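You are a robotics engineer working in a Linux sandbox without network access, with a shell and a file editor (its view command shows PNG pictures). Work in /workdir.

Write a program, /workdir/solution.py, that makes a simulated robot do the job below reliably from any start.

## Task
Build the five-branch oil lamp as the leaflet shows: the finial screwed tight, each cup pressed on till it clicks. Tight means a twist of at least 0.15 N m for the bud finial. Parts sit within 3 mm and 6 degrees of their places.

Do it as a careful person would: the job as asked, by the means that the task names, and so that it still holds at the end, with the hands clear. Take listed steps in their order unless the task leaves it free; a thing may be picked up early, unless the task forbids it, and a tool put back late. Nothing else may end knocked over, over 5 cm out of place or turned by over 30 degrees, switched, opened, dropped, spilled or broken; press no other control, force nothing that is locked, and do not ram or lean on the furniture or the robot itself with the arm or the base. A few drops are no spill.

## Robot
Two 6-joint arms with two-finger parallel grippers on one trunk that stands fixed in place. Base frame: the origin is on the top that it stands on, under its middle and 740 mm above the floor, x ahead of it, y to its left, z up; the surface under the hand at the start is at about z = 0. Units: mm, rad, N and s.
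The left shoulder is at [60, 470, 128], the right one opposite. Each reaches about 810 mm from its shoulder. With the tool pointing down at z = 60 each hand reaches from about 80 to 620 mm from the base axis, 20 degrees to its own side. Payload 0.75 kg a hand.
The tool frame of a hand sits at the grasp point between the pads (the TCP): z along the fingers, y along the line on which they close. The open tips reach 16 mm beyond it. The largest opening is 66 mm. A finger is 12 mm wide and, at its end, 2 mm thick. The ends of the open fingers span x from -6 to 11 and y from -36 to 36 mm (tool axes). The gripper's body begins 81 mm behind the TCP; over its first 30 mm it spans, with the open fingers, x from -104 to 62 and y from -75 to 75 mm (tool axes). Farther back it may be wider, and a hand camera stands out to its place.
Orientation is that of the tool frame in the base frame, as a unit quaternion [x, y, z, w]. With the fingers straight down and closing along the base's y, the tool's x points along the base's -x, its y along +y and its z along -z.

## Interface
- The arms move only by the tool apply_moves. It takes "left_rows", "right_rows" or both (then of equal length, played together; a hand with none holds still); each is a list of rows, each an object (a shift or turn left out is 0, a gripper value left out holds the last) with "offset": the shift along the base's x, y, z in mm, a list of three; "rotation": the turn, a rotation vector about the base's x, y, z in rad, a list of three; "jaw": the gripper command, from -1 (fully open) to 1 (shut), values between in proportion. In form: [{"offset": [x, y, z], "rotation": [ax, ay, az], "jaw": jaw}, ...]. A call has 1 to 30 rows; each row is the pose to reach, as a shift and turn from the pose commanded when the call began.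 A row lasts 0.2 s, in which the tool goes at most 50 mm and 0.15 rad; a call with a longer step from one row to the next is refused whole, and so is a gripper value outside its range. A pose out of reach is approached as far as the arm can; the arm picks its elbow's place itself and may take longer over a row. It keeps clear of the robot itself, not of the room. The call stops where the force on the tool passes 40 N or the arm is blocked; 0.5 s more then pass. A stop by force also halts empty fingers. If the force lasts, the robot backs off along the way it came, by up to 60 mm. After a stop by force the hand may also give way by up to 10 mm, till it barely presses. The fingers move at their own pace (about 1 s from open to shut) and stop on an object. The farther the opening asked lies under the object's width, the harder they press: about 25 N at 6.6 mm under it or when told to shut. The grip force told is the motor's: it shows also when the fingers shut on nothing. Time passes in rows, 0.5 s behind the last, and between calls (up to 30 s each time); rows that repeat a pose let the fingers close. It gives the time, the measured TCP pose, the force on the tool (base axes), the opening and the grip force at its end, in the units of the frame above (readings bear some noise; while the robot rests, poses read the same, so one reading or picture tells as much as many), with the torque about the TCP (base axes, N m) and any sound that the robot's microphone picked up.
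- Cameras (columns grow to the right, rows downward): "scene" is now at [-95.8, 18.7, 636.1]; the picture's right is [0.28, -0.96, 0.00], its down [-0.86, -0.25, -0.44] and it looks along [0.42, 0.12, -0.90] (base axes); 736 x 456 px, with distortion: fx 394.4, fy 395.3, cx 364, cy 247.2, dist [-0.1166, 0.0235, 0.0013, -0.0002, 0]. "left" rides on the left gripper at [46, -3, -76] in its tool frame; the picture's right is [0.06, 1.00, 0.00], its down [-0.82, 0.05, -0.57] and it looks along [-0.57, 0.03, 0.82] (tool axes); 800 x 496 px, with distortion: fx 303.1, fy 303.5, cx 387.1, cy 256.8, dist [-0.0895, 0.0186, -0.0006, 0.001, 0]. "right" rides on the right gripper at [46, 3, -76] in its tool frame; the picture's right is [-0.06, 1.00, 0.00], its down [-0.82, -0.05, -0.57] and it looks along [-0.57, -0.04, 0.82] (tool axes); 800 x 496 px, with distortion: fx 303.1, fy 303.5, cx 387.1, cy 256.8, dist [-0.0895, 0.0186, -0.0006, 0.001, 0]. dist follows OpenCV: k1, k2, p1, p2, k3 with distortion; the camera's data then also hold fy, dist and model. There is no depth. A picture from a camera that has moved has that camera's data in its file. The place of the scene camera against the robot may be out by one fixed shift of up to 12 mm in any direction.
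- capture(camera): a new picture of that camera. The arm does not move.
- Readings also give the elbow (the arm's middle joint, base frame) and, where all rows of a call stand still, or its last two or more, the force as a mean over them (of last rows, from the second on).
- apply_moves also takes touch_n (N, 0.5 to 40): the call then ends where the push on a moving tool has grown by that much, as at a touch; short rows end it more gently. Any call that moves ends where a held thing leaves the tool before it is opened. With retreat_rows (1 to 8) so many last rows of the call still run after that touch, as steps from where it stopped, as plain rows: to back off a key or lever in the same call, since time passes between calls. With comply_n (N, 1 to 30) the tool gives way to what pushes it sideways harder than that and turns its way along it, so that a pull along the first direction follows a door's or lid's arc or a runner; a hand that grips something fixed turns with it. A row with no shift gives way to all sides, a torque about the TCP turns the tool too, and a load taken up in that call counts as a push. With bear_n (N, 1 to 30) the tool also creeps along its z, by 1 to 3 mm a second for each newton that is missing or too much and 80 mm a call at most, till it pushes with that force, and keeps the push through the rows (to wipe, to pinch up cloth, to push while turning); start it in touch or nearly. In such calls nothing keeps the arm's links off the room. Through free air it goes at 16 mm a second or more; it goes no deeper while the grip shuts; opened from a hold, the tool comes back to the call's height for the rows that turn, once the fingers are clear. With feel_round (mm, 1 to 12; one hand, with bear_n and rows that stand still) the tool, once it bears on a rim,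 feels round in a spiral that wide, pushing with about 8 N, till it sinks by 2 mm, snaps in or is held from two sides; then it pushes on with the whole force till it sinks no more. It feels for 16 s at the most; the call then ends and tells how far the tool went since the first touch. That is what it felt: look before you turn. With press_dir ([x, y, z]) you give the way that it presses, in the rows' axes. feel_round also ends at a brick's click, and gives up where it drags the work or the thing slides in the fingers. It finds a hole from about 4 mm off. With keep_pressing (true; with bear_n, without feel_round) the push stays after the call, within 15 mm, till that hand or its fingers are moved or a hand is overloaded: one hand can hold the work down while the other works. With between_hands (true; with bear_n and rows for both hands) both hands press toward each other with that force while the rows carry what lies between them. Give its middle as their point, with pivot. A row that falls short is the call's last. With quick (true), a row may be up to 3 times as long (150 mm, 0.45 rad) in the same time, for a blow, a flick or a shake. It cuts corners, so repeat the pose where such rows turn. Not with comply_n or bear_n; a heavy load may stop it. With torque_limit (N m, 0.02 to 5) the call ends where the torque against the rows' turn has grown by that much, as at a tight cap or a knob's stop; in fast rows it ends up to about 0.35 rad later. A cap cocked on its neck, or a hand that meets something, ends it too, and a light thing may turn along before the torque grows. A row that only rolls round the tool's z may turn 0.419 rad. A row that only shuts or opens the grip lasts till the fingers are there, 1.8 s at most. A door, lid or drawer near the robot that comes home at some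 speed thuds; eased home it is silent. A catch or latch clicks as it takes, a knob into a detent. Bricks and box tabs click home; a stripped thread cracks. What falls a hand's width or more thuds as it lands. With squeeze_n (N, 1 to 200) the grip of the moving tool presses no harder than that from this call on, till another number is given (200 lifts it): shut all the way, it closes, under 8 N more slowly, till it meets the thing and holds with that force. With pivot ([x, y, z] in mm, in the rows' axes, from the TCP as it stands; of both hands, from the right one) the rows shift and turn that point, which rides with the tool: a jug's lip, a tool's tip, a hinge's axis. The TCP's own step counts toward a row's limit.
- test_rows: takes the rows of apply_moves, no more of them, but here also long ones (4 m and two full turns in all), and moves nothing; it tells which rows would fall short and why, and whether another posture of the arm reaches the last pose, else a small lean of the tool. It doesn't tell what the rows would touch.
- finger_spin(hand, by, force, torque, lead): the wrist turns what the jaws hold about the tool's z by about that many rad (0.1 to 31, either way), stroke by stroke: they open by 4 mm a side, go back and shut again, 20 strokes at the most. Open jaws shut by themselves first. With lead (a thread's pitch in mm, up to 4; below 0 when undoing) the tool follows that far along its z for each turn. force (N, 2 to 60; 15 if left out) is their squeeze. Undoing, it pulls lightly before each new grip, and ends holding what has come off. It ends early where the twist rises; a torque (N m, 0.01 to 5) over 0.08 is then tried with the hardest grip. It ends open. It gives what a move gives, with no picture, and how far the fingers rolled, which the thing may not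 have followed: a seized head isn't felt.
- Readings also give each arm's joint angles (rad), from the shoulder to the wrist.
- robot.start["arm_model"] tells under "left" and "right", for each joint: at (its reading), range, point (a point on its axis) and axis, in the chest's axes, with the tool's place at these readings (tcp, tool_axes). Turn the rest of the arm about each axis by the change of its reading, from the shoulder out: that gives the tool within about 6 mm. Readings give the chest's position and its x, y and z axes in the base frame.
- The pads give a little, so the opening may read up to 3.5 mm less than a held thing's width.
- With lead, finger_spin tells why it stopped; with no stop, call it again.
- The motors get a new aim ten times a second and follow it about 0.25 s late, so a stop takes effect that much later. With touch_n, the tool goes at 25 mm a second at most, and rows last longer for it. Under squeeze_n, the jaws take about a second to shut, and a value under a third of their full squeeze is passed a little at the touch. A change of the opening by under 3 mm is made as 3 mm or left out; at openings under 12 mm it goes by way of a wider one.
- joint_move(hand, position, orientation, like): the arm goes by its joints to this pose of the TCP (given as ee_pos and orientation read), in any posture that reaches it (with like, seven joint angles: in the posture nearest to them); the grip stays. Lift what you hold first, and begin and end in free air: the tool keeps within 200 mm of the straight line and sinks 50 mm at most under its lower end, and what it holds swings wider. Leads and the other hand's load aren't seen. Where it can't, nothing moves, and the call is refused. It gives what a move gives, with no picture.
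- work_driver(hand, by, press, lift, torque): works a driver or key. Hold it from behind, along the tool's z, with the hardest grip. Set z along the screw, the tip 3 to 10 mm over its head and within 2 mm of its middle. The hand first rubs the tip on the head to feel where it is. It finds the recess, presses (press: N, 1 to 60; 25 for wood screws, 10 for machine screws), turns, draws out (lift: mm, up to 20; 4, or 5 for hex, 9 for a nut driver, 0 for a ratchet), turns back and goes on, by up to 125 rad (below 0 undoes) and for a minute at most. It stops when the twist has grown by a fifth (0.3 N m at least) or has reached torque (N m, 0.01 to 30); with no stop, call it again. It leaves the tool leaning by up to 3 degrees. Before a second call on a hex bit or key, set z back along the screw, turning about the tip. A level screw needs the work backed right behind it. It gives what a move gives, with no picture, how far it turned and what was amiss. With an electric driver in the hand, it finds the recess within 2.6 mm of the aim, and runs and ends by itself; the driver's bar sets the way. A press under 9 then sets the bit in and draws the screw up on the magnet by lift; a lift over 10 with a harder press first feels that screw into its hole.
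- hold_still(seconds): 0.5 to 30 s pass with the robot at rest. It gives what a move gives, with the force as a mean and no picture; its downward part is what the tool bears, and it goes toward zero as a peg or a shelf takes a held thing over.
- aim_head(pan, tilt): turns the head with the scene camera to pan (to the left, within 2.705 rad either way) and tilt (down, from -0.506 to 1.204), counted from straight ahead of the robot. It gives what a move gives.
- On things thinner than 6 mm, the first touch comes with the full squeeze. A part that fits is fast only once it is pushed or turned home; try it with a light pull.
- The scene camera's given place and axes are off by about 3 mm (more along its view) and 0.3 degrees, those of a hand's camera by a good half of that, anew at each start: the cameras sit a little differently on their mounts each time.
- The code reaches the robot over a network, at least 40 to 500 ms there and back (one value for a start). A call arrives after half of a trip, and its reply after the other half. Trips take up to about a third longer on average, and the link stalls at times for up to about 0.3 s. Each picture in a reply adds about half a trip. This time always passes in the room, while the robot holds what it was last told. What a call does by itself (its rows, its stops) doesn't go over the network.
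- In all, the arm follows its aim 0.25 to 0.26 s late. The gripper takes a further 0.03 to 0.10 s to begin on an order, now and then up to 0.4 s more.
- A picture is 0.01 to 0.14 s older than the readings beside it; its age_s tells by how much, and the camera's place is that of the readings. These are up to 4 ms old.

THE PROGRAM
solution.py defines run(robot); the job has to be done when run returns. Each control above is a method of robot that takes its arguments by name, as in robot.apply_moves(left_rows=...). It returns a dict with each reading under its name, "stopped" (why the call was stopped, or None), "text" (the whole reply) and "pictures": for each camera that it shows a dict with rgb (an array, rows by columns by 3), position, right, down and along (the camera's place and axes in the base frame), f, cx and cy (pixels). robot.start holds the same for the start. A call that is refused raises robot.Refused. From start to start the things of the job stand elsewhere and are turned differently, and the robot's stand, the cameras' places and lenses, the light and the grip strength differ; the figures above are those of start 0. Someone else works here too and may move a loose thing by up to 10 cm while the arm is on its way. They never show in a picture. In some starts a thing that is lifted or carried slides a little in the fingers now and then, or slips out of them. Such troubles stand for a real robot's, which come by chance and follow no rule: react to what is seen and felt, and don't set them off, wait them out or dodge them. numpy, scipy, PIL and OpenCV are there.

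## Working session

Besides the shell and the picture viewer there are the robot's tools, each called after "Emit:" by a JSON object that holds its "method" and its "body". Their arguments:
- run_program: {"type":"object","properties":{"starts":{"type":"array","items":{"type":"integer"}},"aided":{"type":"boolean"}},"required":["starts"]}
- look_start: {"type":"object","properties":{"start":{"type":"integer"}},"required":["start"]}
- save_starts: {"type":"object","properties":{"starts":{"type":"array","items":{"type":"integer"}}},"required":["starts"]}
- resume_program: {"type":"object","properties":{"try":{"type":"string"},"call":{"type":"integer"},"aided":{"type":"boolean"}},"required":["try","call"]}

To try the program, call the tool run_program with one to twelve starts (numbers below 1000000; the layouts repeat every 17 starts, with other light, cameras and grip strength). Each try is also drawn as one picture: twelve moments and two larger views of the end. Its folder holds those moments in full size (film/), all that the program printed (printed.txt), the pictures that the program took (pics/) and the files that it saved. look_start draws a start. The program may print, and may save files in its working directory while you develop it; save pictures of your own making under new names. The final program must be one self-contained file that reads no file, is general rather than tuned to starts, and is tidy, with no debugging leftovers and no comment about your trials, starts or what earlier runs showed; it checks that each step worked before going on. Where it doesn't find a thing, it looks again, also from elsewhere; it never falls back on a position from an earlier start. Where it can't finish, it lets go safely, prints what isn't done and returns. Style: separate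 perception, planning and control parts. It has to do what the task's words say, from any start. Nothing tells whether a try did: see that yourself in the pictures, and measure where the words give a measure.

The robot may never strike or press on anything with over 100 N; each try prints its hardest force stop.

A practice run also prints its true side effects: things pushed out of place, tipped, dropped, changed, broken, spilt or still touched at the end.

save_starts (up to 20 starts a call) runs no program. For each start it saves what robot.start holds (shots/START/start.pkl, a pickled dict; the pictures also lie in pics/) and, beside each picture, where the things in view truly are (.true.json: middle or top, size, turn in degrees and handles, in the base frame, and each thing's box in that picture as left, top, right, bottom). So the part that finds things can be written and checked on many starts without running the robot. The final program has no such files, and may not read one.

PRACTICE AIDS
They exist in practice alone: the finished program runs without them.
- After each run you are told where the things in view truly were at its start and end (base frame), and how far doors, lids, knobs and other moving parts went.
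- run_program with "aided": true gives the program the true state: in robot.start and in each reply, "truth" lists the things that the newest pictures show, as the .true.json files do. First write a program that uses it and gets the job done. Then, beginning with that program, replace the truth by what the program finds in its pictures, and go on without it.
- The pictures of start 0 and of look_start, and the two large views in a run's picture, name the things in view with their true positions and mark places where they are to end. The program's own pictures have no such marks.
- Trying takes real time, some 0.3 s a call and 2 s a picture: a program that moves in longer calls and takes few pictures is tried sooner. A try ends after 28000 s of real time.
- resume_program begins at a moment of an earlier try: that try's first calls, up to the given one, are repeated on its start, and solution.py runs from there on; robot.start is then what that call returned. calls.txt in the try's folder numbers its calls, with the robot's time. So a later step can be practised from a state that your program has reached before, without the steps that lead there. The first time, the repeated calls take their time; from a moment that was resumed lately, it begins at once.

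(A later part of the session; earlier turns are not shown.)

```bash
cd /workdir && cat src/40_vision.py src/50_finding.py
```

```text
# ======================================================================================
# Perception, part 1: fitting shapes to the edges in pictures
# ======================================================================================


def sample(image, columns, rows):
    return cv2.remap(image, np.float32(columns), np.float32(rows), cv2.INTER_LINEAR,
                     borderMode=cv2.BORDER_REPLICATE)


def saturate(value, knee):
    return value ** 2 / (value ** 2 + knee ** 2)


def camera_pose(picture):
    pose = shift(*picture["position"])
    axes = np.array([picture["right"], picture["down"], picture["along"]]).T
    pose[:3, :3] = Rotation.from_matrix(axes).as_matrix()
    return pose


class View(Frame):
    """A picture and the pose of its camera. Screens are bodies that only block the sight."""

    def __init__(self, picture, pose, parent=None):
        super().__init__(pose, parent)
        self.focal = np.array([picture["f"], picture.get("fy", picture["f"])])
        self.centre = np.array([picture["cx"], picture["cy"]])
        self.distortion = np.array(picture.get("dist", np.zeros(5)), float)
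        self.rgb = np.asarray(picture["rgb"])
        self.size = np.array(self.rgb.shape[1::-1])
        self.screens = []
        red, green, blue = cv2.split(cv2.GaussianBlur(np.float32(self.rgb), (0, 0), 0.55))
        chroma = cv2.GaussianBlur(red - (green + blue) / 2, (0, 0), 0.6)
        luma = 0.3 * red + 0.59 * green + 0.11 * blue
        glare = 0.25 * np.clip((red - 235) / 18, 0, 1)
        warmth = np.clip(2 * chroma / (red + green + blue + 20) + glare, -0.05, 0.3)
        warmth += 0.12 * np.clip(((green + 8) / (blue + 8) - 1.55) / 0.4, 0, 1)
        self.channels = cv2.merge([luma, chroma, warmth])

    def to_pixels(self, local):
        k1, k2, p1, p2, k3 = self.distortion
        x, y = np.moveaxis(local[..., :2] / np.maximum(local[..., 2:], 1.0), -1, 0)
        r2 = np.minimum(x * x + y * y, 4.0)
        radial = 1 + r2 * (k1 + r2 * (k2 + r2 * k3))
        bent = np.stack([x * radial + 2 * p1 * x * y + p2 * (r2 + 2 * x * x),
                         y * radial + p1 * (r2 + 2 * y * y) + 2 * p2 * x * y], -1)
        return bent * self.focal + self.centre

    def project(self, points):
        return self.to_pixels(apply(inverse(self.world), points))

    def shows(self, points, border=4):
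        local = apply(inverse(self.world), points)
        pixels = self.to_pixels(local)
        inside = ((pixels > border) & (pixels < self.size - 1 - border)).all(-1)
        return inside & (local[..., 2] > 0.4 * norm(local, axis=-1))

    def rays(self, pixels):
        matrix = np.array([[self.focal[0], 0, self.centre[0]], [0, self.focal[1], self.centre[1]], [0, 0, 1]])
        flat = cv2.undistortPoints(np.float64(pixels).reshape(-1, 1, 2), matrix, self.distortion)[:, 0]
        return np.c_[flat, np.ones(len(flat))] @ self.world[:3, :3].T

    def on_level(self, pixels, z):
        eye, rays = self.world[:3, 3], self.rays(pixels)
        return eye + rays * ((z - eye[2]) / np.minimum(rays[:, 2:], -1e-3))

    def slopes(self, pixels, blur):
        """Gradients of log brightness and of warmth at rows of pixels, scaled to the height of a step."""
        low = np.int32(np.clip([pixels[..., k].min() - 3 * blur for k in (0, 1)], 0, self.size - 4))
        high = np.int32(np.clip([pixels[..., k].max() + 3 * blur for k in (0, 1)], low + 4, self.size))
        window = self.channels[low[1]:high[1], low[0]:high[0]]
        image = cv2.GaussianBlur(cv2.merge([np.log(window[..., 0] + 20), window[..., 2]]), (0, 0), blur)
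        gain = 2.5 * np.hypot(blur, 1) / 8
        slopes = cv2.merge([cv2.Sobel(image, cv2.CV_32F, dx, 1 - dx, scale=gain) for dx in (1, 0)])
        return sample(slopes, pixels[..., 0] - low[0], pixels[..., 1] - low[1])

    def hidden(self, points, bodies):
        eye = self.world[:3, 3]
        hidden = np.zeros(len(points), bool)
        rays = unit(points - eye)
        for body in list(bodies) + self.screens:
            toward = body.middle - eye
            near = np.flatnonzero(~hidden & (norm(np.cross(rays, toward), axis=1) < body.shape.radius + 3))
            if len(near):
                back = inverse(body.world)
                margin = 1.2 if body in self.screens else -0.3
                hidden[near] = body.shape.hides(apply(back, eye), apply(back, points[near]), margin)
        return hidden


class Outline:
    """The pieces of edge by which one body should show in one view."""

    SPACING = 3.0

    def __init__(self, view, body, scenery):
        self.view, self.body = view, body
        eye = apply(inverse(body.world), view.world[:3, 3])
        spacing = max(self.SPACING * norm(eye - body.shape.middle) / view.focal[0], 0.7)
        points, tangents, outsides, kinds = body.shape.edges(eye, spacing)
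        world = apply(body.world, points)
        pixels = view.project(world)
        along, outward = (view.project(apply(body.world, points + 0.1 * v)) - pixels for v in (tangents, outsides))
        normals = unit(along)[:, ::-1] * [1, -1]
        normals *= np.where((normals * outward).sum(1) < 0, -1, 1)[:, None]
        lengths = np.minimum(norm(along, axis=1) * 10 * spacing / self.SPACING, 1.5)
        keep = np.flatnonzero(view.shows(world) & (lengths > 0.15))
        keep = keep[~view.hidden(world[keep], scenery)]
        self.points, self.normals, self.kinds, self.lengths = points[keep], normals[keep], kinds[keep], lengths[keep]
        self.targets = self.trust = None

    def pixels(self):
        return self.view.project(apply(self.body.world, self.points))

    def motion(self, doubts, count):
        """How the pixels move with each of so many unknowns: an array of pieces x 2 x unknowns."""
        world = apply(self.body.world, self.points)
        moved = self.view.project(world[:, None] + 0.01 * np.eye(4, 3))
        flow = np.moveaxis(moved[:, :3] - moved[:, 3:], 1, 2) / 0.01
        twists = np.zeros((6, count))
        for sign, frames in ((1, self.body.chain()), (-1, self.view.chain())):
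            twists += sum(sign * adjoint(frame.world) @ doubts[frame] for frame in frames if frame in doubts)
        return np.concatenate([flow, np.cross(world[:, None], flow)], 2) @ twists

    def match(self, reach):
        """Picks for each piece the likeliest edge of the picture along its normal."""
        pixels = self.pixels()
        offsets = np.arange(-2 * reach - 2.5, 2 * reach + 2.6, 0.5)
        line = pixels[:, None] + offsets[:, None] * self.normals[:, None]
        aside = (self.normals[:, ::-1] * [1, -1])[:, None]
        profile = sum(sample(self.view.channels, *np.moveaxis(line + k * aside, -1, 0)) for k in (-1, 0, 1)) / 3
        slope = profile[:, 5:-3] - profile[:, 3:-5]
        strength = np.hypot(slope[..., 0], 1.3 * slope[..., 1])
        level = (profile[:, 8:, 0] + profile[:, :-8, 0]) / 2 + 20
        quality = saturate(strength / level, 0.07)
        cooling = np.clip((profile[:, :-8, 2] - profile[:, 8:, 2]) / 0.14, 0, 1)
        kinds, offsets = self.kinds[:, None], offsets[4:-4]
        quality *= np.where(kinds == BRASS, 0.35 + 0.65 * cooling, np.where(kinds == DARK, slope[..., 0] < 0, 0.6))
        peak = np.zeros(strength.shape, bool)
        peak[:, 1:-1] = (strength[:, 1:-1] > strength[:, :-2]) & (strength[:, 1:-1] >= strength[:, 2:])
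        quality *= peak
        best = np.clip((quality * np.exp(-0.5 * (offsets / reach) ** 2)).argmax(1), 1, len(offsets) - 2)
        piece = np.arange(len(best))
        before, at, after = (strength[piece, best + k] for k in (-1, 0, 1))
        fine = np.clip(0.25 * (after - before) / np.maximum(2 * at - before - after, 1e-6), -0.25, 0.25)
        self.targets = pixels + (offsets[best] + fine)[:, None] * self.normals
        self.trust = quality[piece, best]

    def misses(self):
        return ((self.targets - self.pixels()) * self.normals).sum(1)

    def confirmed(self):
        """The length of outline, in pieces, that lies on edges of the picture."""
        return (self.lengths * np.minimum(self.trust / 0.15, 1) * (abs(self.misses()) < 1.0)).sum()

    def scores(self, pixels, pieces, blur):
        """How well each of many placings (rows of pixels) of the given pieces meets edges."""
        slope = self.view.slopes(pixels, blur)
        normals, kinds = np.float32(self.normals[pieces]), self.kinds[pieces]
        light = slope[..., 0] * normals[:, 0] + slope[..., 2] * normals[:, 1]
        warm = np.maximum(-slope[..., 1] * normals[:, 0] - slope[..., 3] * normals[:, 1], 0)
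        light = np.where(kinds == DARK, np.maximum(-light, 0), abs(light))
        lengths = self.lengths[pieces]
        return (light / (light + 0.3)) @ (lengths * np.where(kinds == DARK, 1.3, 0.45)) \
            + (warm / (warm + 0.15)) @ (lengths * (kinds == BRASS))


class Fit:
    """Moves frames, within their doubts, till the bodies lie on the pictures' edges.

    Each doubt maps frames to columns of twists; the frames of one doubt move together.
    """

    PIXEL_NOISE = 0.9
    # Rounds of the search: least doubt, blur and scatter in pixels, placings tried and kept.
    ROUNDS = ((14, 9, 20, 1200, 40), (14, 9, 9, 800, 30), (2.4, 4, 6, 500, 24), (2.4, 4, 4, 400, 16),
              (1.2, 2, 2.5, 400, 10), (1.2, 2, 1.5, 300, 6), (0.6, 1, 0.9, 300, 4), (0.6, 1, 0.5, 200, 1))

    def __init__(self, views, bodies, doubts, scenery=()):
        self.views, self.bodies = views, list(bodies)
        self.scenery = self.bodies + [body for body in scenery if body not in self.bodies]
        firsts = np.cumsum([0] + [next(iter(doubt.values())).shape[1] for doubt in doubts])
        self.state = np.zeros(firsts[-1])
        self.doubts = {frame: np.zeros((6, firsts[-1])) for doubt in doubts for frame in doubt}
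        for doubt, first, last in zip(doubts, firsts, firsts[1:]):
            for frame, columns in doubt.items():
                self.doubts[frame][:, first:last] = columns
        self.origins = {frame: frame.pose for frame in self.doubts}
        self.information = np.eye(len(self.state))
        self.expected = 0 * self.state
        self.outlines = []

    def place(self, state):
        self.state = state
        for frame, columns in self.doubts.items():
            frame.pose = self.origins[frame] @ from_twist(columns @ state)

    def motion(self, outline):
        return outline.motion(self.doubts, len(self.state))

    def undo(self):
        self.place(0 * self.state)

    def draw(self):
        outlines = [Outline(view, body, self.scenery) for view in self.views for body in self.bodies
                    if view.shows(body.points[::7]).any()]
        self.outlines = [outline for outline in outlines if len(outline.points) > 3]

    def search(self, pieces=260):
        """A coarse random search over the doubts that narrows round the best placings."""
        self.draw()
        if not self.outlines:
            return self
        random = np.random.default_rng(0)
        share = min(1.0, pieces / sum(len(outline.points) for outline in self.outlines))
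        picks = [random.permutation(len(o.points))[:max(int(share * len(o.points)), 2)] for o in self.outlines]
        bases = [np.float32(o.pixels()[pick]) for o, pick in zip(self.outlines, picks)]
        motions = [np.float32(self.motion(o)[pick]) for o, pick in zip(self.outlines, picks)]
        flat = np.concatenate(motions).reshape(-1, len(self.state))
        moved = max(np.count_nonzero(abs(flat).sum(1)) / 2, 1)
        power, axes = np.linalg.eigh(flat.T @ flat / moved)
        pixels_per_sigma = np.sqrt(np.maximum(power, 1e-9))
        best = np.zeros((1, len(self.state)))
        rounds = [entry for entry in self.ROUNDS if entry[0] < pixels_per_sigma.max()]
        for number, (_, blur, scatter, count, kept) in enumerate(rounds):
            scatter, count = (scatter, count) if number else (np.inf, 2 * count)
            noise = random.normal(size=(count, len(self.state))) * np.minimum(scatter / pixels_per_sigma, 1.2)
            steps = np.r_[best, 0 * best[:1], best[np.arange(count) % len(best)]
                          + noise * (pixels_per_sigma > 0.4 * blur) @ axes.T]
            score = -0.35 * ((self.state + steps) ** 2).sum(1)
            for outline, pick, base, motion in zip(self.outlines, picks, bases, motions):
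                pixels = base + (np.float32(steps) @ motion.reshape(-1, len(self.state)).T).reshape(len(steps), -1, 2)
                score = score + outline.scores(pixels, pick, blur)
            best = steps[np.argsort(-score)[:kept]]
        self.place(self.state + best[0])
        return self

    def refine(self, reaches=((3.0, 2.0), (1.5, 1.0))):
        """Robust least squares on matched edges; the outlines are redrawn for each group."""
        for group in reaches:
            self.draw()
            if not self.outlines:
                break
            rows = np.concatenate([np.einsum("na,nak->nk", o.normals, self.motion(o)) for o in self.outlines])
            for reach in group:
                for outline in self.outlines:
                    outline.match(reach)
                misses = np.concatenate([o.misses() for o in self.outlines])
                trust = np.concatenate([o.trust * o.lengths for o in self.outlines]) / self.PIXEL_NOISE ** 2
                step = 0 * self.state
                for scale in (0.8, 0.5, 0.4, 0.4):
                    weights = trust / (1 + ((misses - rows @ step) / (scale * reach)) ** 2)
                    self.information = rows.T @ (rows * weights[:, None]) + np.eye(len(step))
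                    step = np.linalg.solve(self.information, rows.T @ (weights * misses) + self.expected - self.state)
                self.place(self.state + step)
        return self

    def solve(self):
        return self.search().refine()

    def chosen(self, body, view):
        return [outline for outline in self.outlines if body in (None, outline.body) and view in (None, outline.view)]

    def length(self, body=None, view=None):
        """How many pieces of outline are in sight."""
        return sum(outline.lengths.sum() for outline in self.chosen(body, view))

    def support(self, body=None, view=None):
        """The share of the expected outline that was found."""
        return sum(outline.confirmed() for outline in self.chosen(body, view)) / max(self.length(body, view), 1.0)
# ======================================================================================
# Perception, part 2: finding things whose place is not known
# ======================================================================================


def within_reach(points):
    gaps = [norm(points[..., :2] - shoulder[:2], axis=-1) for shoulder in SHOULDERS.values()]
    return (np.min(gaps, axis=0) < 760) & (points[..., 0] > -90) & (abs(points[..., 1]) < 830)


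def resting(shape, attitude, place, level=0.0):
    """The shape in that attitude, with its middle over the place and its lowest point on the level."""
    x, y = place[:2] - apply(attitude, shape.middle)[:2]
    return Body(shape, shift(x, y, level - apply(attitude, shape.points)[:, 2].min()) @ attitude)


def stands_plainly(body):
    """Whether the body is in its usual rest on the table itself."""
    return body.world[2, :3] @ body.shape.rests[0][2, :3] > 0.997 and body.points[:, 2].min() < 3


def resting_doubt(body, sideways, spin):
    height, tilt = (0, 0) if stands_plainly(body) else (2.0, 0.1)
    turnable = body.shape.period or 0.1 < lean(body.world) < 3
    return body.doubt([sideways, sideways, height], [tilt, tilt, spin * bool(turnable)], shift(*body.middle))


def spin_to_fit(body, views, scenery=(), bodies=None):
    """Turns a body with sockets or facets about its axis to where they meet the pictures best."""
    poses = [body.pose @ turn(z=angle) for angle in evenly(7, body.shape.period) - body.shape.period * 3 / 7]
    outcomes = []
    for body.pose in poses:
        fit = Fit(views, bodies or [body], [body.doubt([0.5, 0.5, 0], [0, 0, 0.06])], scenery).refine([(3, 2, 1)])
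        outcomes.append((fit.support(), body.pose))
    body.pose = max(outcomes, key=lambda outcome: outcome[0])[1]


def silhouette(view, body):
    """The body's soft mask in the picture, and the pixel at the mask's top left corner."""
    local = apply(inverse(view.world), body.points)
    pixels = np.clip(view.to_pixels(local), -40, view.size + 40)
    gap = int(np.clip(7 * view.focal[0] / max(local[:, 2].mean(), 1), 2, 20)) + 1
    corner = np.int32(np.floor(pixels.min(0))) - gap - 1
    columns, rows = np.int32(2 * (pixels - corner) + 1).T
    mask = np.zeros([(cells.max() // 2 + gap + 2) * 2 for cells in (rows, columns)], np.uint8)
    mask[rows, columns] = 1
    mask = cv2.morphologyEx(mask, cv2.MORPH_CLOSE, cv2.getStructuringElement(cv2.MORPH_ELLIPSE, (4 * gap + 1,) * 2))
    return cv2.resize(np.float32(mask), None, fx=0.5, fy=0.5, interpolation=cv2.INTER_AREA), corner


class Scan:
    """Sorts a picture's pixels by colour, against that of the table top, and explains them by shapes."""

    MARGIN = 160
    SMALLEST_PATCH = 230.0  # square mm
    LEAST_MERIT = 0.85

    def __init__(self, view):
        self.view = view
        red, green, blue = cv2.split(np.log(cv2.GaussianBlur(np.float32(view.rgb), (0, 0), 0.7) + 8))
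        colours = cv2.merge([red - green, green - blue, red])
        grid = np.mgrid[4:view.size[0]:12, 4:view.size[1]:12].reshape(2, -1).T
        columns, rows = grid[within_reach(view.on_level(grid, 0))].T
        samples = colours[rows, columns]
        greener_half = samples[samples[:, 0] <= np.median(samples[:, 0])]
        self.redder, self.yellower, self.lighter = cv2.split(colours - np.median(greener_half, axis=0))
        self.evidence = None

    def largest_patch(self, mask, level):
        """The outline, cast on a level, of the largest patch that reaches into the working area."""
        mask = cv2.morphologyEx(np.uint8(mask), cv2.MORPH_OPEN, np.ones((5, 5)))
        contours = cv2.findContours(mask, cv2.RETR_EXTERNAL, cv2.CHAIN_APPROX_SIMPLE)[0]
        for contour in sorted(contours, key=cv2.contourArea, reverse=True):
            points = self.view.on_level(contour[:, 0], level)
            if cv2.contourArea(contour) > 1500 and (norm(points[:, :2] - [350, 0], axis=1) < 400).any():
                return points[:, :2]
        return None

    def leaflet(self):
        points = self.largest_patch((self.lighter > 0.6) & (self.redder > 0.15) & (self.yellower < 0), 0)
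        if points is None:
            return None
        left, right = (points[(points @ [-1, side]).argmax()] for side in (0.5, -0.5))
        return Body(LEAFLET, shift(*(left + right) / 2) @ turn(z=heading(left - right) - np.pi / 2))

    def board(self):
        points = self.largest_patch((self.redder > 0.33) & (abs(self.yellower - 0.22) < 0.15), BOARD_TOP)
        if points is None:
            return None
        middle, sides, angle = cv2.minAreaRect(np.float32(points))
        board = Body(BOARD, shift(*middle) @ turn(z=np.radians(angle + 90 * (sides[0] > sides[1]))))
        Fit([self.view], [board], [board.doubt([7, 12, 0], [0, 0, 0.03])]).solve()
        return board

    def region(self, body):
        mask = np.zeros(self.view.size[::-1], np.uint8)
        points = body.points[self.view.shows(body.points, border=-60)]
        return cv2.fillConvexPoly(mask, cv2.convexHull(np.int32(self.view.project(points) + 0.5)), 1) \
            if len(points) else mask

    def table(self):
        """A mask of the table top with all that lies on it."""
        bare = np.uint8((abs(self.redder) < 0.12) & (abs(self.yellower) < 0.15) & (self.lighter < 0.45))
        bare = cv2.morphologyEx(bare, cv2.MORPH_OPEN, np.ones((15, 15)))
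        return cv2.fillConvexPoly(0 * bare, cv2.convexHull(cv2.findNonZero(bare)), 1) if bare.any() else bare

    def weigh_pixels(self, scenery):
        """Evidence for unknown brass: 1 for it, -1 against it, 0 where a pixel tells nothing."""
        evidence = ramp(self.redder, 0.12, 0.36) + ramp(self.redder + self.yellower, 0.25, 0.7) - 1
        for body in scenery + self.view.screens:
            if body.shape is BOARD:
                evidence = np.where(self.region(body), 2 * ramp(self.yellower, 0.28, 0.46) - 1, evidence)
            elif body.shape not in KIT:
                evidence[self.region(body) > 0] = 0
        self.evidence = np.pad(np.float32(evidence) * self.table(), self.MARGIN)
        for body in scenery:
            if body.shape in KIT and self.view.shows(body.points).any():
                self.explain(body)

    def window(self, corner, shape):
        column, row = np.maximum(corner + self.MARGIN, 0)
        return self.evidence[row:row + shape[0], column:column + shape[1]]

    def explain(self, body):
        mask, corner = silhouette(self.view, body)
        self.window(corner, mask.shape)[cv2.dilate(mask, np.ones((5, 5))) > 0.5] = 0

    def cover(self, body):
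        """The evidence within the body's silhouette, and the silhouette's area."""
        mask, corner = silhouette(self.view, body)
        return (self.window(corner, mask.shape) * mask).sum(), mask.sum()

    def largest_unexplained(self):
        """The place of the largest patch of unknown brass, half its extent in pixels, and its mask."""
        brass = cv2.morphologyEx(np.uint8(self.evidence > 0.3), cv2.MORPH_OPEN, np.ones((3, 3)))
        _, labels, boxes, centres = cv2.connectedComponentsWithStats(brass)
        places = self.view.on_level(centres - self.MARGIN, 15)
        depths = apply(inverse(self.view.world), places)[:, 2]
        areas = boxes[:, 4] * (depths / self.view.focal[0]) ** 2 * within_reach(places)
        areas[0] = 0
        best = areas.argmax()
        return (places[best], boxes[best, 2:4] // 2, labels == best) if areas[best] > self.SMALLEST_PATCH else None

    def slide(self, body, leeway):
        """Shifts the body on its level to where its silhouette covers the most evidence."""
        mask, corner = silhouette(self.view, body)
        sums = cv2.matchTemplate(self.window(corner - leeway, mask.shape + 2 * leeway[::-1]), mask, cv2.TM_CCORR)
        _, gain, _, at = cv2.minMaxLoc(sums)
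        middle = body.middle
        body.pose = shift(*self.view.on_level(self.view.project(middle) + at - leeway, middle[2])[0] - middle) @ body.pose
        return gain

    def guesses(self, place, leeway, shapes, boards):
        """For each shape and way to rest the best placings on a patch; the likeliest come first."""
        found = []
        for shape in shapes:
            ways = [(rest, level) for rest in shape.rests for level in [0] + [BOARD_TOP] * len(boards)]
            ways += [(BRANCH_ASTRIDE, 0) for _ in boards if shape is BRANCH]
            for rest, level in ways:
                count = 40 if shape is BRANCH else 12 if 0.1 < lean(rest) < 3 else 1
                bodies = [resting(shape, turn(z=yaw) @ rest, place, level) for yaw in evenly(count)]
                gains = np.array([self.slide(body, leeway) for body in bodies])
                peaks = np.flatnonzero((gains >= np.roll(gains, 1)) & (gains >= np.roll(gains, -1)))
                found += [(gains[k], bodies[k]) for k in peaks
                          if all(-7 < board.distance(bodies[k].points).min() < (3 if level else np.inf)
                                 for board in boards)]
        found.sort(key=lambda guess: -guess[0] * (1.15 if stands_plainly(guess[1]) else 1))
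        bodies = [body for gain, body in found
                  if gain >= 0.55 * found[0][0] and norm(body.middle - found[0][1].middle) < 35]
        return [body for rank, body in enumerate(bodies) if rank < 7 or lean(body.world) < 0.3]

    def merit(self, body, area, scenery, witnesses):
        """Fits a guess to the pictures and tells how well it explains them."""
        witnesses = [view for view in witnesses if view is not self.view and view.shows(body.middle)
                     and not view.hidden(body.middle[None], scenery)[0]]
        views = [self.view] + sorted(witnesses, key=lambda view: norm(view.world[:3, 3] - body.middle))[:3]
        Fit(views, [body], [resting_doubt(body, 2.5, 0.1)], scenery).search().refine([(3, 2)])
        if body.shape is HUB:
            spin_to_fit(body, views, scenery)
        fit = Fit(views, [body], [resting_doubt(body, 1.5, 0.05)], scenery).refine([(1.5, 1)])
        gain, own_area = self.cover(body)
        return gain / max(area, own_area) + fit.support() - 0.12 * (not stands_plainly(body))

    def parts(self, wanted, scenery, witnesses=()):
        """Bodies for as many of the wanted shapes as the picture shows besides the scenery."""
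        self.weigh_pixels(scenery)
        spots = []
        for _ in range(len(wanted) + 8):
            if not (patch := self.largest_unexplained()):
                break
            place, extent, mask = patch
            boards = [body for body in scenery if body.shape is BOARD and body.distance(place) < 45]
            guesses = self.guesses(place, np.minimum(extent + 14, 80), dict.fromkeys(wanted), boards)
            areas = [self.cover(body)[1] for body in guesses]
            rated = sorted(((self.merit(body, areas[0], scenery, witnesses), body) for body in guesses),
                           key=lambda guess: -guess[0])
            if rated and rated[0][0] > self.LEAST_MERIT:
                spots.append(rated)
                self.explain(rated[0][1])
            else:
                self.evidence[mask] = 0
        table = [[next((guess for guess in spot if guess[1].shape is shape), (0, None)) for shape in wanted]
                 for spot in spots]
        merits = np.reshape([[guess[0] for guess in row] for row in table], (len(spots), len(wanted)))
        pairs = zip(*linear_sum_assignment(np.maximum(merits, self.LEAST_MERIT), maximize=True))
        return [table[spot][k][1] for spot, k in pairs if merits[spot, k] > self.LEAST_MERIT]
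```

```bash
cd /workdir && cat src/55_bench.py src/60_grips.py src/70_control.py
```

```text
# ======================================================================================
# Perception, part 3: keeping track of the things on the table, and of the arms' errors
# ======================================================================================


class Bench:
    """What is known of the table: leaflet and board, the loose parts, and the lamp as far as it is built."""

    LEAST_SUPPORT, GOOD_SUPPORT = 0.42, 0.55
    LEAST_OUTLINE = 22  # pieces that must be in sight before a picture can tell that a thing is gone

    def __init__(self):
        self.mast = Body(MAST, np.eye(4))
        self.fixtures = [self.mast] + [Body(ARM_BASE, shift(x, y)) for x, y, _ in SHOULDERS.values()]
        self.leaflet = self.board = None
        self.loose, self.lamp = [], []
        self.lamp_lost = False
        self.sides = (-620.0, 620.0)  # between these the table is taken to be free of walls

    @property
    def foot(self):
        return self.lamp[0]

    def bodies(self):
        return self.fixtures + [body for body in (self.leaflet, self.board) if body] + self.loose + self.lamp

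    def mounted(self, shape):
        return [body for body in self.lamp if body.shape is shape]

    @staticmethod
    def kit_without(bodies):
        shapes = list(KIT)
        for body in bodies:
            shapes.remove(body.shape)
        return shapes

    def missing(self):
        return self.kit_without(self.loose + (self.lamp[1:] if self.lamp_lost else self.lamp))

    def free_seats(self, shape):
        bearer, poses = SEATS[shape]
        seats = [Frame(pose, body) for body in self.mounted(bearer) for pose in poses]
        return [seat for seat in seats
                if all(norm(seat.world[:3, 3] - body.world[:3, 3]) > 12 for body in self.mounted(shape))]

    def gone(self, view, bodies):
        """Whether the picture shows that the bodies, which move with the first one, are not in their place."""
        fit = Fit([view], bodies, [resting_doubt(bodies[0], 1.5, 0.02)], self.bodies()).refine()
        support = fit.support()
        fit.undo()
        return fit.length() > self.LEAST_OUTLINE and support < self.LEAST_SUPPORT

    def review(self, view, witnesses=()):
        """Forgets what the picture shows to be gone, and looks in it for what is missing."""
        self.loose = [body for body in self.loose if not self.gone(view, [body])]
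        self.lamp_lost = bool(self.lamp) and (self.lamp_lost or self.gone(view, self.lamp))
        self.find_missing(view, witnesses)

    def find_missing(self, view, witnesses):
        if self.missing():
            known = [body for body in self.bodies() if not (self.lamp_lost and body in self.lamp)]
            for body in Scan(view).parts(self.missing(), known, witnesses):
                self.add(body)

    def add(self, body):
        self.sides = min(self.sides[0], body.middle[1] - 250), max(self.sides[1], body.middle[1] + 250)
        if body.shape is not FOOT:
            self.loose.append(body)
        elif self.lamp:
            self.foot.pose = shift(*body.pose[:3, 3] - self.foot.pose[:3, 3]) @ self.foot.pose
            self.lamp_lost = False
        else:
            self.lamp.append(body)

    def review_furniture(self, view):
        if not self.leaflet:
            self.leaflet = Scan(view).leaflet()
        if not self.board or self.gone(view, [self.board]):
            self.board = Scan(view).board()

    def locate(self, part, views):
        """Measures a part that lies about where it is known to; tells whether it is there."""
        fit = Fit(views, [part], [resting_doubt(part, 3, 0.05)], self.bodies()).solve()
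        if part.shape in (HUB, FINIAL) and len(views) == 1:
            spin_to_fit(part, views, self.bodies())
        doubts = [part.doubt(1, 0.01, shift(*part.middle))] + [view.doubt(0.5, 0.001) for view in views[:-1]]
        if Fit(views, [part], doubts, self.bodies()).refine().support(view=views[-1]) > self.LEAST_SUPPORT:
            return True
        fit.undo()
        return False

    def locate_held(self, part, view):
        """Measures how a part sits between the fingers, where it may have slid; tells whether it is there."""
        pads, outcomes = part.parent.world @ shift(*PAD), []
        for slide, swivel, handicap in ((0.7, 0.02, 0), (3, 0.1, 0.04), (6, 0.25, 0.08)):
            doubt = part.doubt([slide, 0.4, slide], [0.1 * swivel + 0.01, swivel, 0.1 * swivel + 0.01], pads)
            fit = Fit([view], [part], [doubt], self.lamp).solve()
            outcomes.append((fit.support() - handicap, part.pose))
            fit.undo()
        support, part.pose = max(outcomes, key=lambda outcome: outcome[0])
        return support > self.LEAST_SUPPORT

    def locate_lamp(self, views, bearer):
        """Measures the lamp, and above all the piece that is to bear the next part; tells whether it is there."""
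        doubts = [self.foot.doubt([3, 3, 1], 0)] + [hub.doubt(0, [0, 0, 0.04]) for hub in self.mounted(HUB)]
        coarse = Fit(views, self.lamp, doubts).solve()
        doubts = [self.foot.doubt(1, 0)] + [view.doubt(0.15, 0) for view in views[:-1]]
        doubts += [body.doubt(*PLAY[body.shape]) for body in self.lamp if body.shape is HUB or body is bearer is not self.foot]
        if Fit(views, self.lamp, doubts).refine().support() > self.LEAST_SUPPORT:
            return True
        coarse.undo()
        return False


class Survey:
    """Finds the arms' errors and the scene camera's place from pictures that show the same things."""

    CAUTION = 50  # how much less than its information a picture is trusted when the next one is searched

    def __init__(self, bench, overview):
        self.bench, self.overview = bench, overview
        self.shots, self.spreads = {}, {}

    @property
    def views(self):
        return [view for shots in self.shots.values() for view, _ in shots]

    def landmarks(self):
        return self.bench.loose + self.bench.lamp + [self.bench.board] * bool(self.bench.board)

    @staticmethod
    def doubt(linkage, shots, spread):
        """How the views move with the arm's errors; each column of the spread is one way to be off."""
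        return {view: np.transpose([to_twist(inverse(view.pose) @ linkage.corrected(0.01 * way).camera(joints)) / 0.01
                                    for way in spread.T]) for view, joints in shots}

    def correct(self, arm, change):
        arm.linkage = arm.linkage.corrected(change)
        for view, joints in self.shots[arm]:
            view.pose = arm.linkage.camera(joints)

    def add(self, arm, view):
        self.shots.setdefault(arm, []).append((view, arm.joints))
        spread = self.spreads.get(arm, np.diag(Linkage.USUAL_ERRORS))
        doubts = [self.doubt(arm.linkage, self.shots[arm][-1:], spread)]
        self.correct(arm, spread @ Fit([view], self.landmarks(), doubts, self.bench.bodies()).solve().state)
        self.adjust()

    def adjust(self):
        """Fits all pictures, things and errors at once."""
        usual, landmarks = Linkage.USUAL_ERRORS, self.landmarks()
        doubts = [self.doubt(arm.linkage, shots, np.diag(usual)) for arm, shots in self.shots.items()]
        doubts += [self.overview.doubt(8, 0.006)] + [resting_doubt(body, 15, 0.1) for body in landmarks]
        fit = Fit([self.overview] + self.views, landmarks, doubts, self.bench.bodies())
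        blocks = {arm: slice(k * len(usual), (k + 1) * len(usual)) for k, arm in enumerate(self.shots)}
        for arm, block in blocks.items():
            fit.expected[block] = -arm.linkage.errors / usual
        fit.refine([(3, 2, 1.2)])
        covariance = np.linalg.inv(fit.information / self.CAUTION + np.eye(len(fit.state)))
        for arm, block in blocks.items():
            self.correct(arm, usual * fit.state[block])
            self.spreads[arm] = usual[:, None] * np.linalg.cholesky(covariance[block, block])
        return fit

    def finish(self):
        """Tells the parts and their poses apart anew, now with the closer pictures as witnesses."""
        self.bench.loose, views = [], [self.overview] + self.views
        for view in views:
            if self.bench.missing():
                self.bench.find_missing(view, views)
                fit = self.adjust()
                self.bench.loose = [body for body in self.bench.loose if fit.support(body) > Bench.GOOD_SUPPORT]
# ======================================================================================
# Planning, part 1: the ways to hold each part
# ======================================================================================


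class Grip:
    """The tool's pose in a part's frame, and the price of using it to carry and to mount the part."""

    def __init__(self, pose, width, price=0.0, mounting=np.inf, play=22.0):
        self.pose, self.width, self.price, self.mounting = pose, width, price, mounting
        self.opening = min(width + play, OPEN)

    def suits(self, shape):
        """Whether the fingers, open and shut, stay out of the rest of the part."""
        return all(Body(finger, self.pose @ shift(y=side * opening / 2)).distance(shape.points).min() > -0.8
                   for side, finger in FINGERS.items() for opening in (self.width, self.opening))


def pinch(place, pitch):
    """The tool over a place, closing along its y, with the fingers leaning toward its x."""
    return place @ turn(y=np.pi - pitch) @ shift(*-PAD)


def round_grips(height, width, steepest, flattest, spins=(0.0,)):
    return [Grip(pinch(shift(z=height) @ turn(z=spin), pitch), width, 0.3 * abs(pitch - 0.3),
                 abs(pitch - 0.45) if steepest <= pitch <= flattest else np.inf)
            for pitch in (-0.75, -0.5, -0.25, 0, 0.15, 0.3, 0.45, 0.6, 0.75, 0.9) for spin in spins]


def branch_grips():
    """By the flat sides; by the dish, to turn it upright; and by the edges, while it lies on a side."""
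    grips = []
    for facing, flip in ((1, np.eye(4)), (-1, turn(z=np.pi))):
        for x, z in ((16, 10.8), (22, 14.5), (28, 16), (34, 15)):
            for outward in (-0.9, -0.7, -0.5, -0.25, 0, 0.2, 0.4, 0.5, 0.6, 0.7):
                clears_bowl = outward >= 0.4 and x + 60 * outward > 50
                grips.append(Grip(pinch(shift(x, 0, z) @ flip, -facing * outward), 10, 0.01 * abs(x - 28),
                                  0.03 * (x - 16) if clears_bowl else np.inf, play=18))
        for pitch in np.linspace(-0.9, 0.9, 13):
            grips.append(Grip(pinch(shift(PIN_X, 0, 26) @ turn(z=np.pi / 2) @ flip, pitch), 22, 2.0, play=16))
        for x, z, slope, width in ((0, -1.5, 0, 23), (14, 9.5, -0.66, 10), (28, 16.2, 0, 10), (41, 10.8, 0.58, 10)):
            for side in (-1, 1):
                flank = shift(x, 0, z) @ turn(y=slope) @ turn(x=side * np.pi / 2) @ shift(z=3) @ flip
                grips += [Grip(pinch(flank, pitch), width, 1 + abs(pitch) + 0.04 * abs(x - 33), play=11)
                          for pitch in (-0.4, 0, 0.4)]
    return [grip for grip in grips if grip.suits(BRANCH)]


GRIPS = {
    FOOT: [Grip(pinch(shift(z=38), pitch), 32, abs(pitch - 0.9)) for pitch in (-0.75, 0.8, 0.9, 1.0)],
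    BULB: round_grips(41.5, 28, 0, 0.9),
    HUB: round_grips(26, 24, 0, 0.9, evenly(6, HUB.period)),
    BANDED: round_grips(42, 23, 0, 0.9),
    BOWL: round_grips(16, 56, 0, 0.9),
    FINIAL: round_grips(22, 24, 1, 0, [np.pi / 8])
    + [Grip(shift(z=29) @ turn(z=np.pi / 8) @ turn(y=np.pi), 24, mounting=0)],
    BRANCH: branch_grips(),
    CUP: round_grips(19, 42, 0, 0.75)}


def spins(shape):
    """The turns about its axis that leave a shape as it is."""
    return np.array([turn(z=angle) for angle in evenly(round(2 * np.pi / shape.period) if shape.period else 24)])
# ======================================================================================
# Control, part 1: driving one soft arm
# ======================================================================================


class Setback(Exception):
    """A step did not go as meant; it may be tried again after a fresh look."""


class Arm:
    """Keeps track of one arm and leads it so that the tool, not just the command, arrives."""

    ROW_SHIFT, ROW_TURN, MOST_ROWS = 40.0, 0.135, 30
    BREAKAWAY = 0.0008  # the joint motion that is worth taking up the whole of a joint's friction for
    SMOOTH_JOINTS = [0, 2, 4]  # the others stick too much for small steps

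    def __init__(self, robot, name):
        self.robot, self.name = robot, name
        self.linkage = self.nominal = Linkage(SHOULDERS[name])
        self.hand, self.held = Frame(np.eye(4)), None
        self.read(robot.start)
        self.aim = self.joints + self.sag(self.joints)
        self.linkage = Linkage(SHOULDERS[name], inverse(self.pose) @ camera_pose(robot.start["pictures"][name]))
        self.parking = self.nominal.posture(0, 250, 290)

    @property
    def pose(self):
        return self.hand.pose

    @property
    def lag(self):
        """How far each joint's command lies beyond what merely bears the arm's weight."""
        return self.aim - self.sag(self.joints) - self.joints

    def sag(self, joints):
        shoulder, elbow = self.linkage.levers(joints)
        return np.array([0, -4.5e-5 * shoulder, -1.9e-5 * elbow, 0, 0, 0])

    def friction(self, joints):
        """The lag that each joint can be trusted to bear without moving."""
        return 0.00085 * np.array([1, 5 + 0.033 * self.linkage.levers(joints)[0], 6, 1, 1, 1])

    def excess(self):
        """The part of the lag that friction does not account for."""
        friction = self.friction(self.joints)
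        return self.lag - np.clip(self.lag, -friction, friction)

    def locate(self, measured_pose):
        self.joints = self.nominal.joints(measured_pose)
        self.hand.pose = self.linkage.pose(self.joints)

    def read(self, reply):
        position, orientation, self.opening, force, torque = (
            reply[f"{self.name}_{key}"] for key in ("ee_pos", "orientation", "opening", "wrist_force", "wrist_torque"))
        self.force, self.torque = np.array(force, float), np.array(torque, float)
        self.heard = " ".join(line for line in reply["text"].splitlines() if line.startswith("heard"))
        self.locate(from_twist([*position, *Rotation.from_quat(orientation).as_rotvec()]))

    def look(self):
        picture = self.robot.capture(camera=self.name)["pictures"][self.name]
        self.locate(camera_pose(picture) @ inverse(self.linkage.mount))
        view = View(picture, self.linkage.camera(self.joints))
        view.screens = arm_bodies(self.linkage, self.joints, self.opening)[3:]
        for finger in view.screens:
            finger.attach(view)
        return view

    def send(self, aims, opening=None):
        """Commands the joint angles one after the other, splitting steps that are too long for one row."""
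        rows = [self.aim]
        for aim in aims:
            step = difference(self.nominal.pose(aim), self.nominal.pose(rows[-1]))
            count = int(max(norm(step[:3]) / 47, norm(step[3:]) / 0.144)) + 1
            rows.extend(np.linspace(rows[-1], aim, count + 1)[1:])
        for first in range(1, len(rows), self.MOST_ROWS):
            self.play(rows[first:first + self.MOST_ROWS], opening)

    def play(self, aims, opening):
        begin = self.nominal.pose(self.aim)
        steps = [difference(self.nominal.pose(aim), begin).tolist() for aim in aims]
        rows = [{"offset": step[:3], "rotation": step[3:]} for step in steps]
        if opening is not None:
            rows[0]["jaw"] = float(np.clip(1 - 2 * opening / OPEN, -1, 1))
        reply = self.robot.apply_moves(**{f"{self.name}_rows": rows})
        self.read(reply)
        self.aim = aims[-1]
        if reply["stopped"]:
            self.aim = self.aim - self.lag
            raise Setback(reply["stopped"])

    def follow(self, path, opening=None):
        """Leads the joints along the path; the command runs ahead by what sag and friction take."""
        lag, before, aims = self.lag - self.excess(), self.joints, []
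        for joints in path:
            friction = self.friction(joints)
            lag = np.clip(lag + friction * (joints - before) / self.BREAKAWAY, -friction, friction)
            aims.append(joints + self.sag(joints) + lag)
            before = joints
        self.send(aims, opening)

    def swing(self, goal, opening=None):
        """Moves straight in joint space through free air, easing in and out."""
        probes = [self.linkage.pose(joints) for joints in np.linspace(self.joints, goal, 9)]
        steps = np.array([difference(after, before) for before, after in zip(probes, probes[1:])])
        rows = 8 * max(norm(steps[:, :3], axis=1).max() / self.ROW_SHIFT,
                       norm(steps[:, 3:], axis=1).max() / self.ROW_TURN)
        shares = np.cumsum([0.5] + [1] * int(max(rows - 0.3, 0)) + [0.6, 0.2, 0])
        self.follow(self.joints + np.outer(shares / shares[-1], goal - self.joints), opening)
        self.aim = self.aim - self.excess()

    def glide(self, goal, pace=15.0):
        """Moves the tool on a straight line, by so many mm a row."""
        step = difference(goal, self.pose)
        if norm(step[3:]) < 0.005:
            step[3:] = 0
        count = int(max(norm(step[:3]) / pace, norm(step[3:]) / self.ROW_TURN)) + 1
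        shares = np.minimum(np.arange(1, count + 2) / count, 1)
        self.follow(self.linkage.joints(np.array([displaced(self.pose, share * step) for share in shares])))

    def nudge(self, step, point=None):
        """Shifts a point that rides with the tool (else the TCP) by a few mm; the tool's lean gives a little."""
        local = np.zeros(3) if point is None else apply(inverse(self.pose), point)
        axes = np.eye(6)[self.SMOOTH_JOINTS]
        rates = np.array([apply(self.linkage.pose(self.joints + 1e-4 * axis), local) - apply(self.pose, local)
                          for axis in axes]) / 1e-4
        aim = self.aim + np.linalg.solve(rates @ rates.T + 100 * np.eye(3), rates @ step) @ axes
        self.send([aim, aim])

    def push(self, step):
        """Shifts the command, whatever the tool does: against something the push grows with it."""
        aim = self.nominal.joints(shift(*step) @ self.nominal.pose(self.aim))
        self.send([aim, aim])

    def roll(self, angle):
        count = int(abs(angle) / self.ROW_TURN) + 1
        self.send(self.aim + np.outer(np.arange(1, count + 1) / count, [0, 0, 0, 0, 0, angle]))

    def trim(self, goal, sideways=0.6, upward=1.2):
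        """Takes out what is left of the way to the goal."""
        for _ in range(6):
            miss = difference(goal, self.pose)[:3]
            if norm(miss[:2]) < sideways and abs(miss[2]) < upward:
                return
            if norm(miss) > 5:
                self.glide(goal, 5)
            else:
                self.nudge(0.8 * miss)

    def grip(self, opening):
        self.send([self.aim], opening)
```

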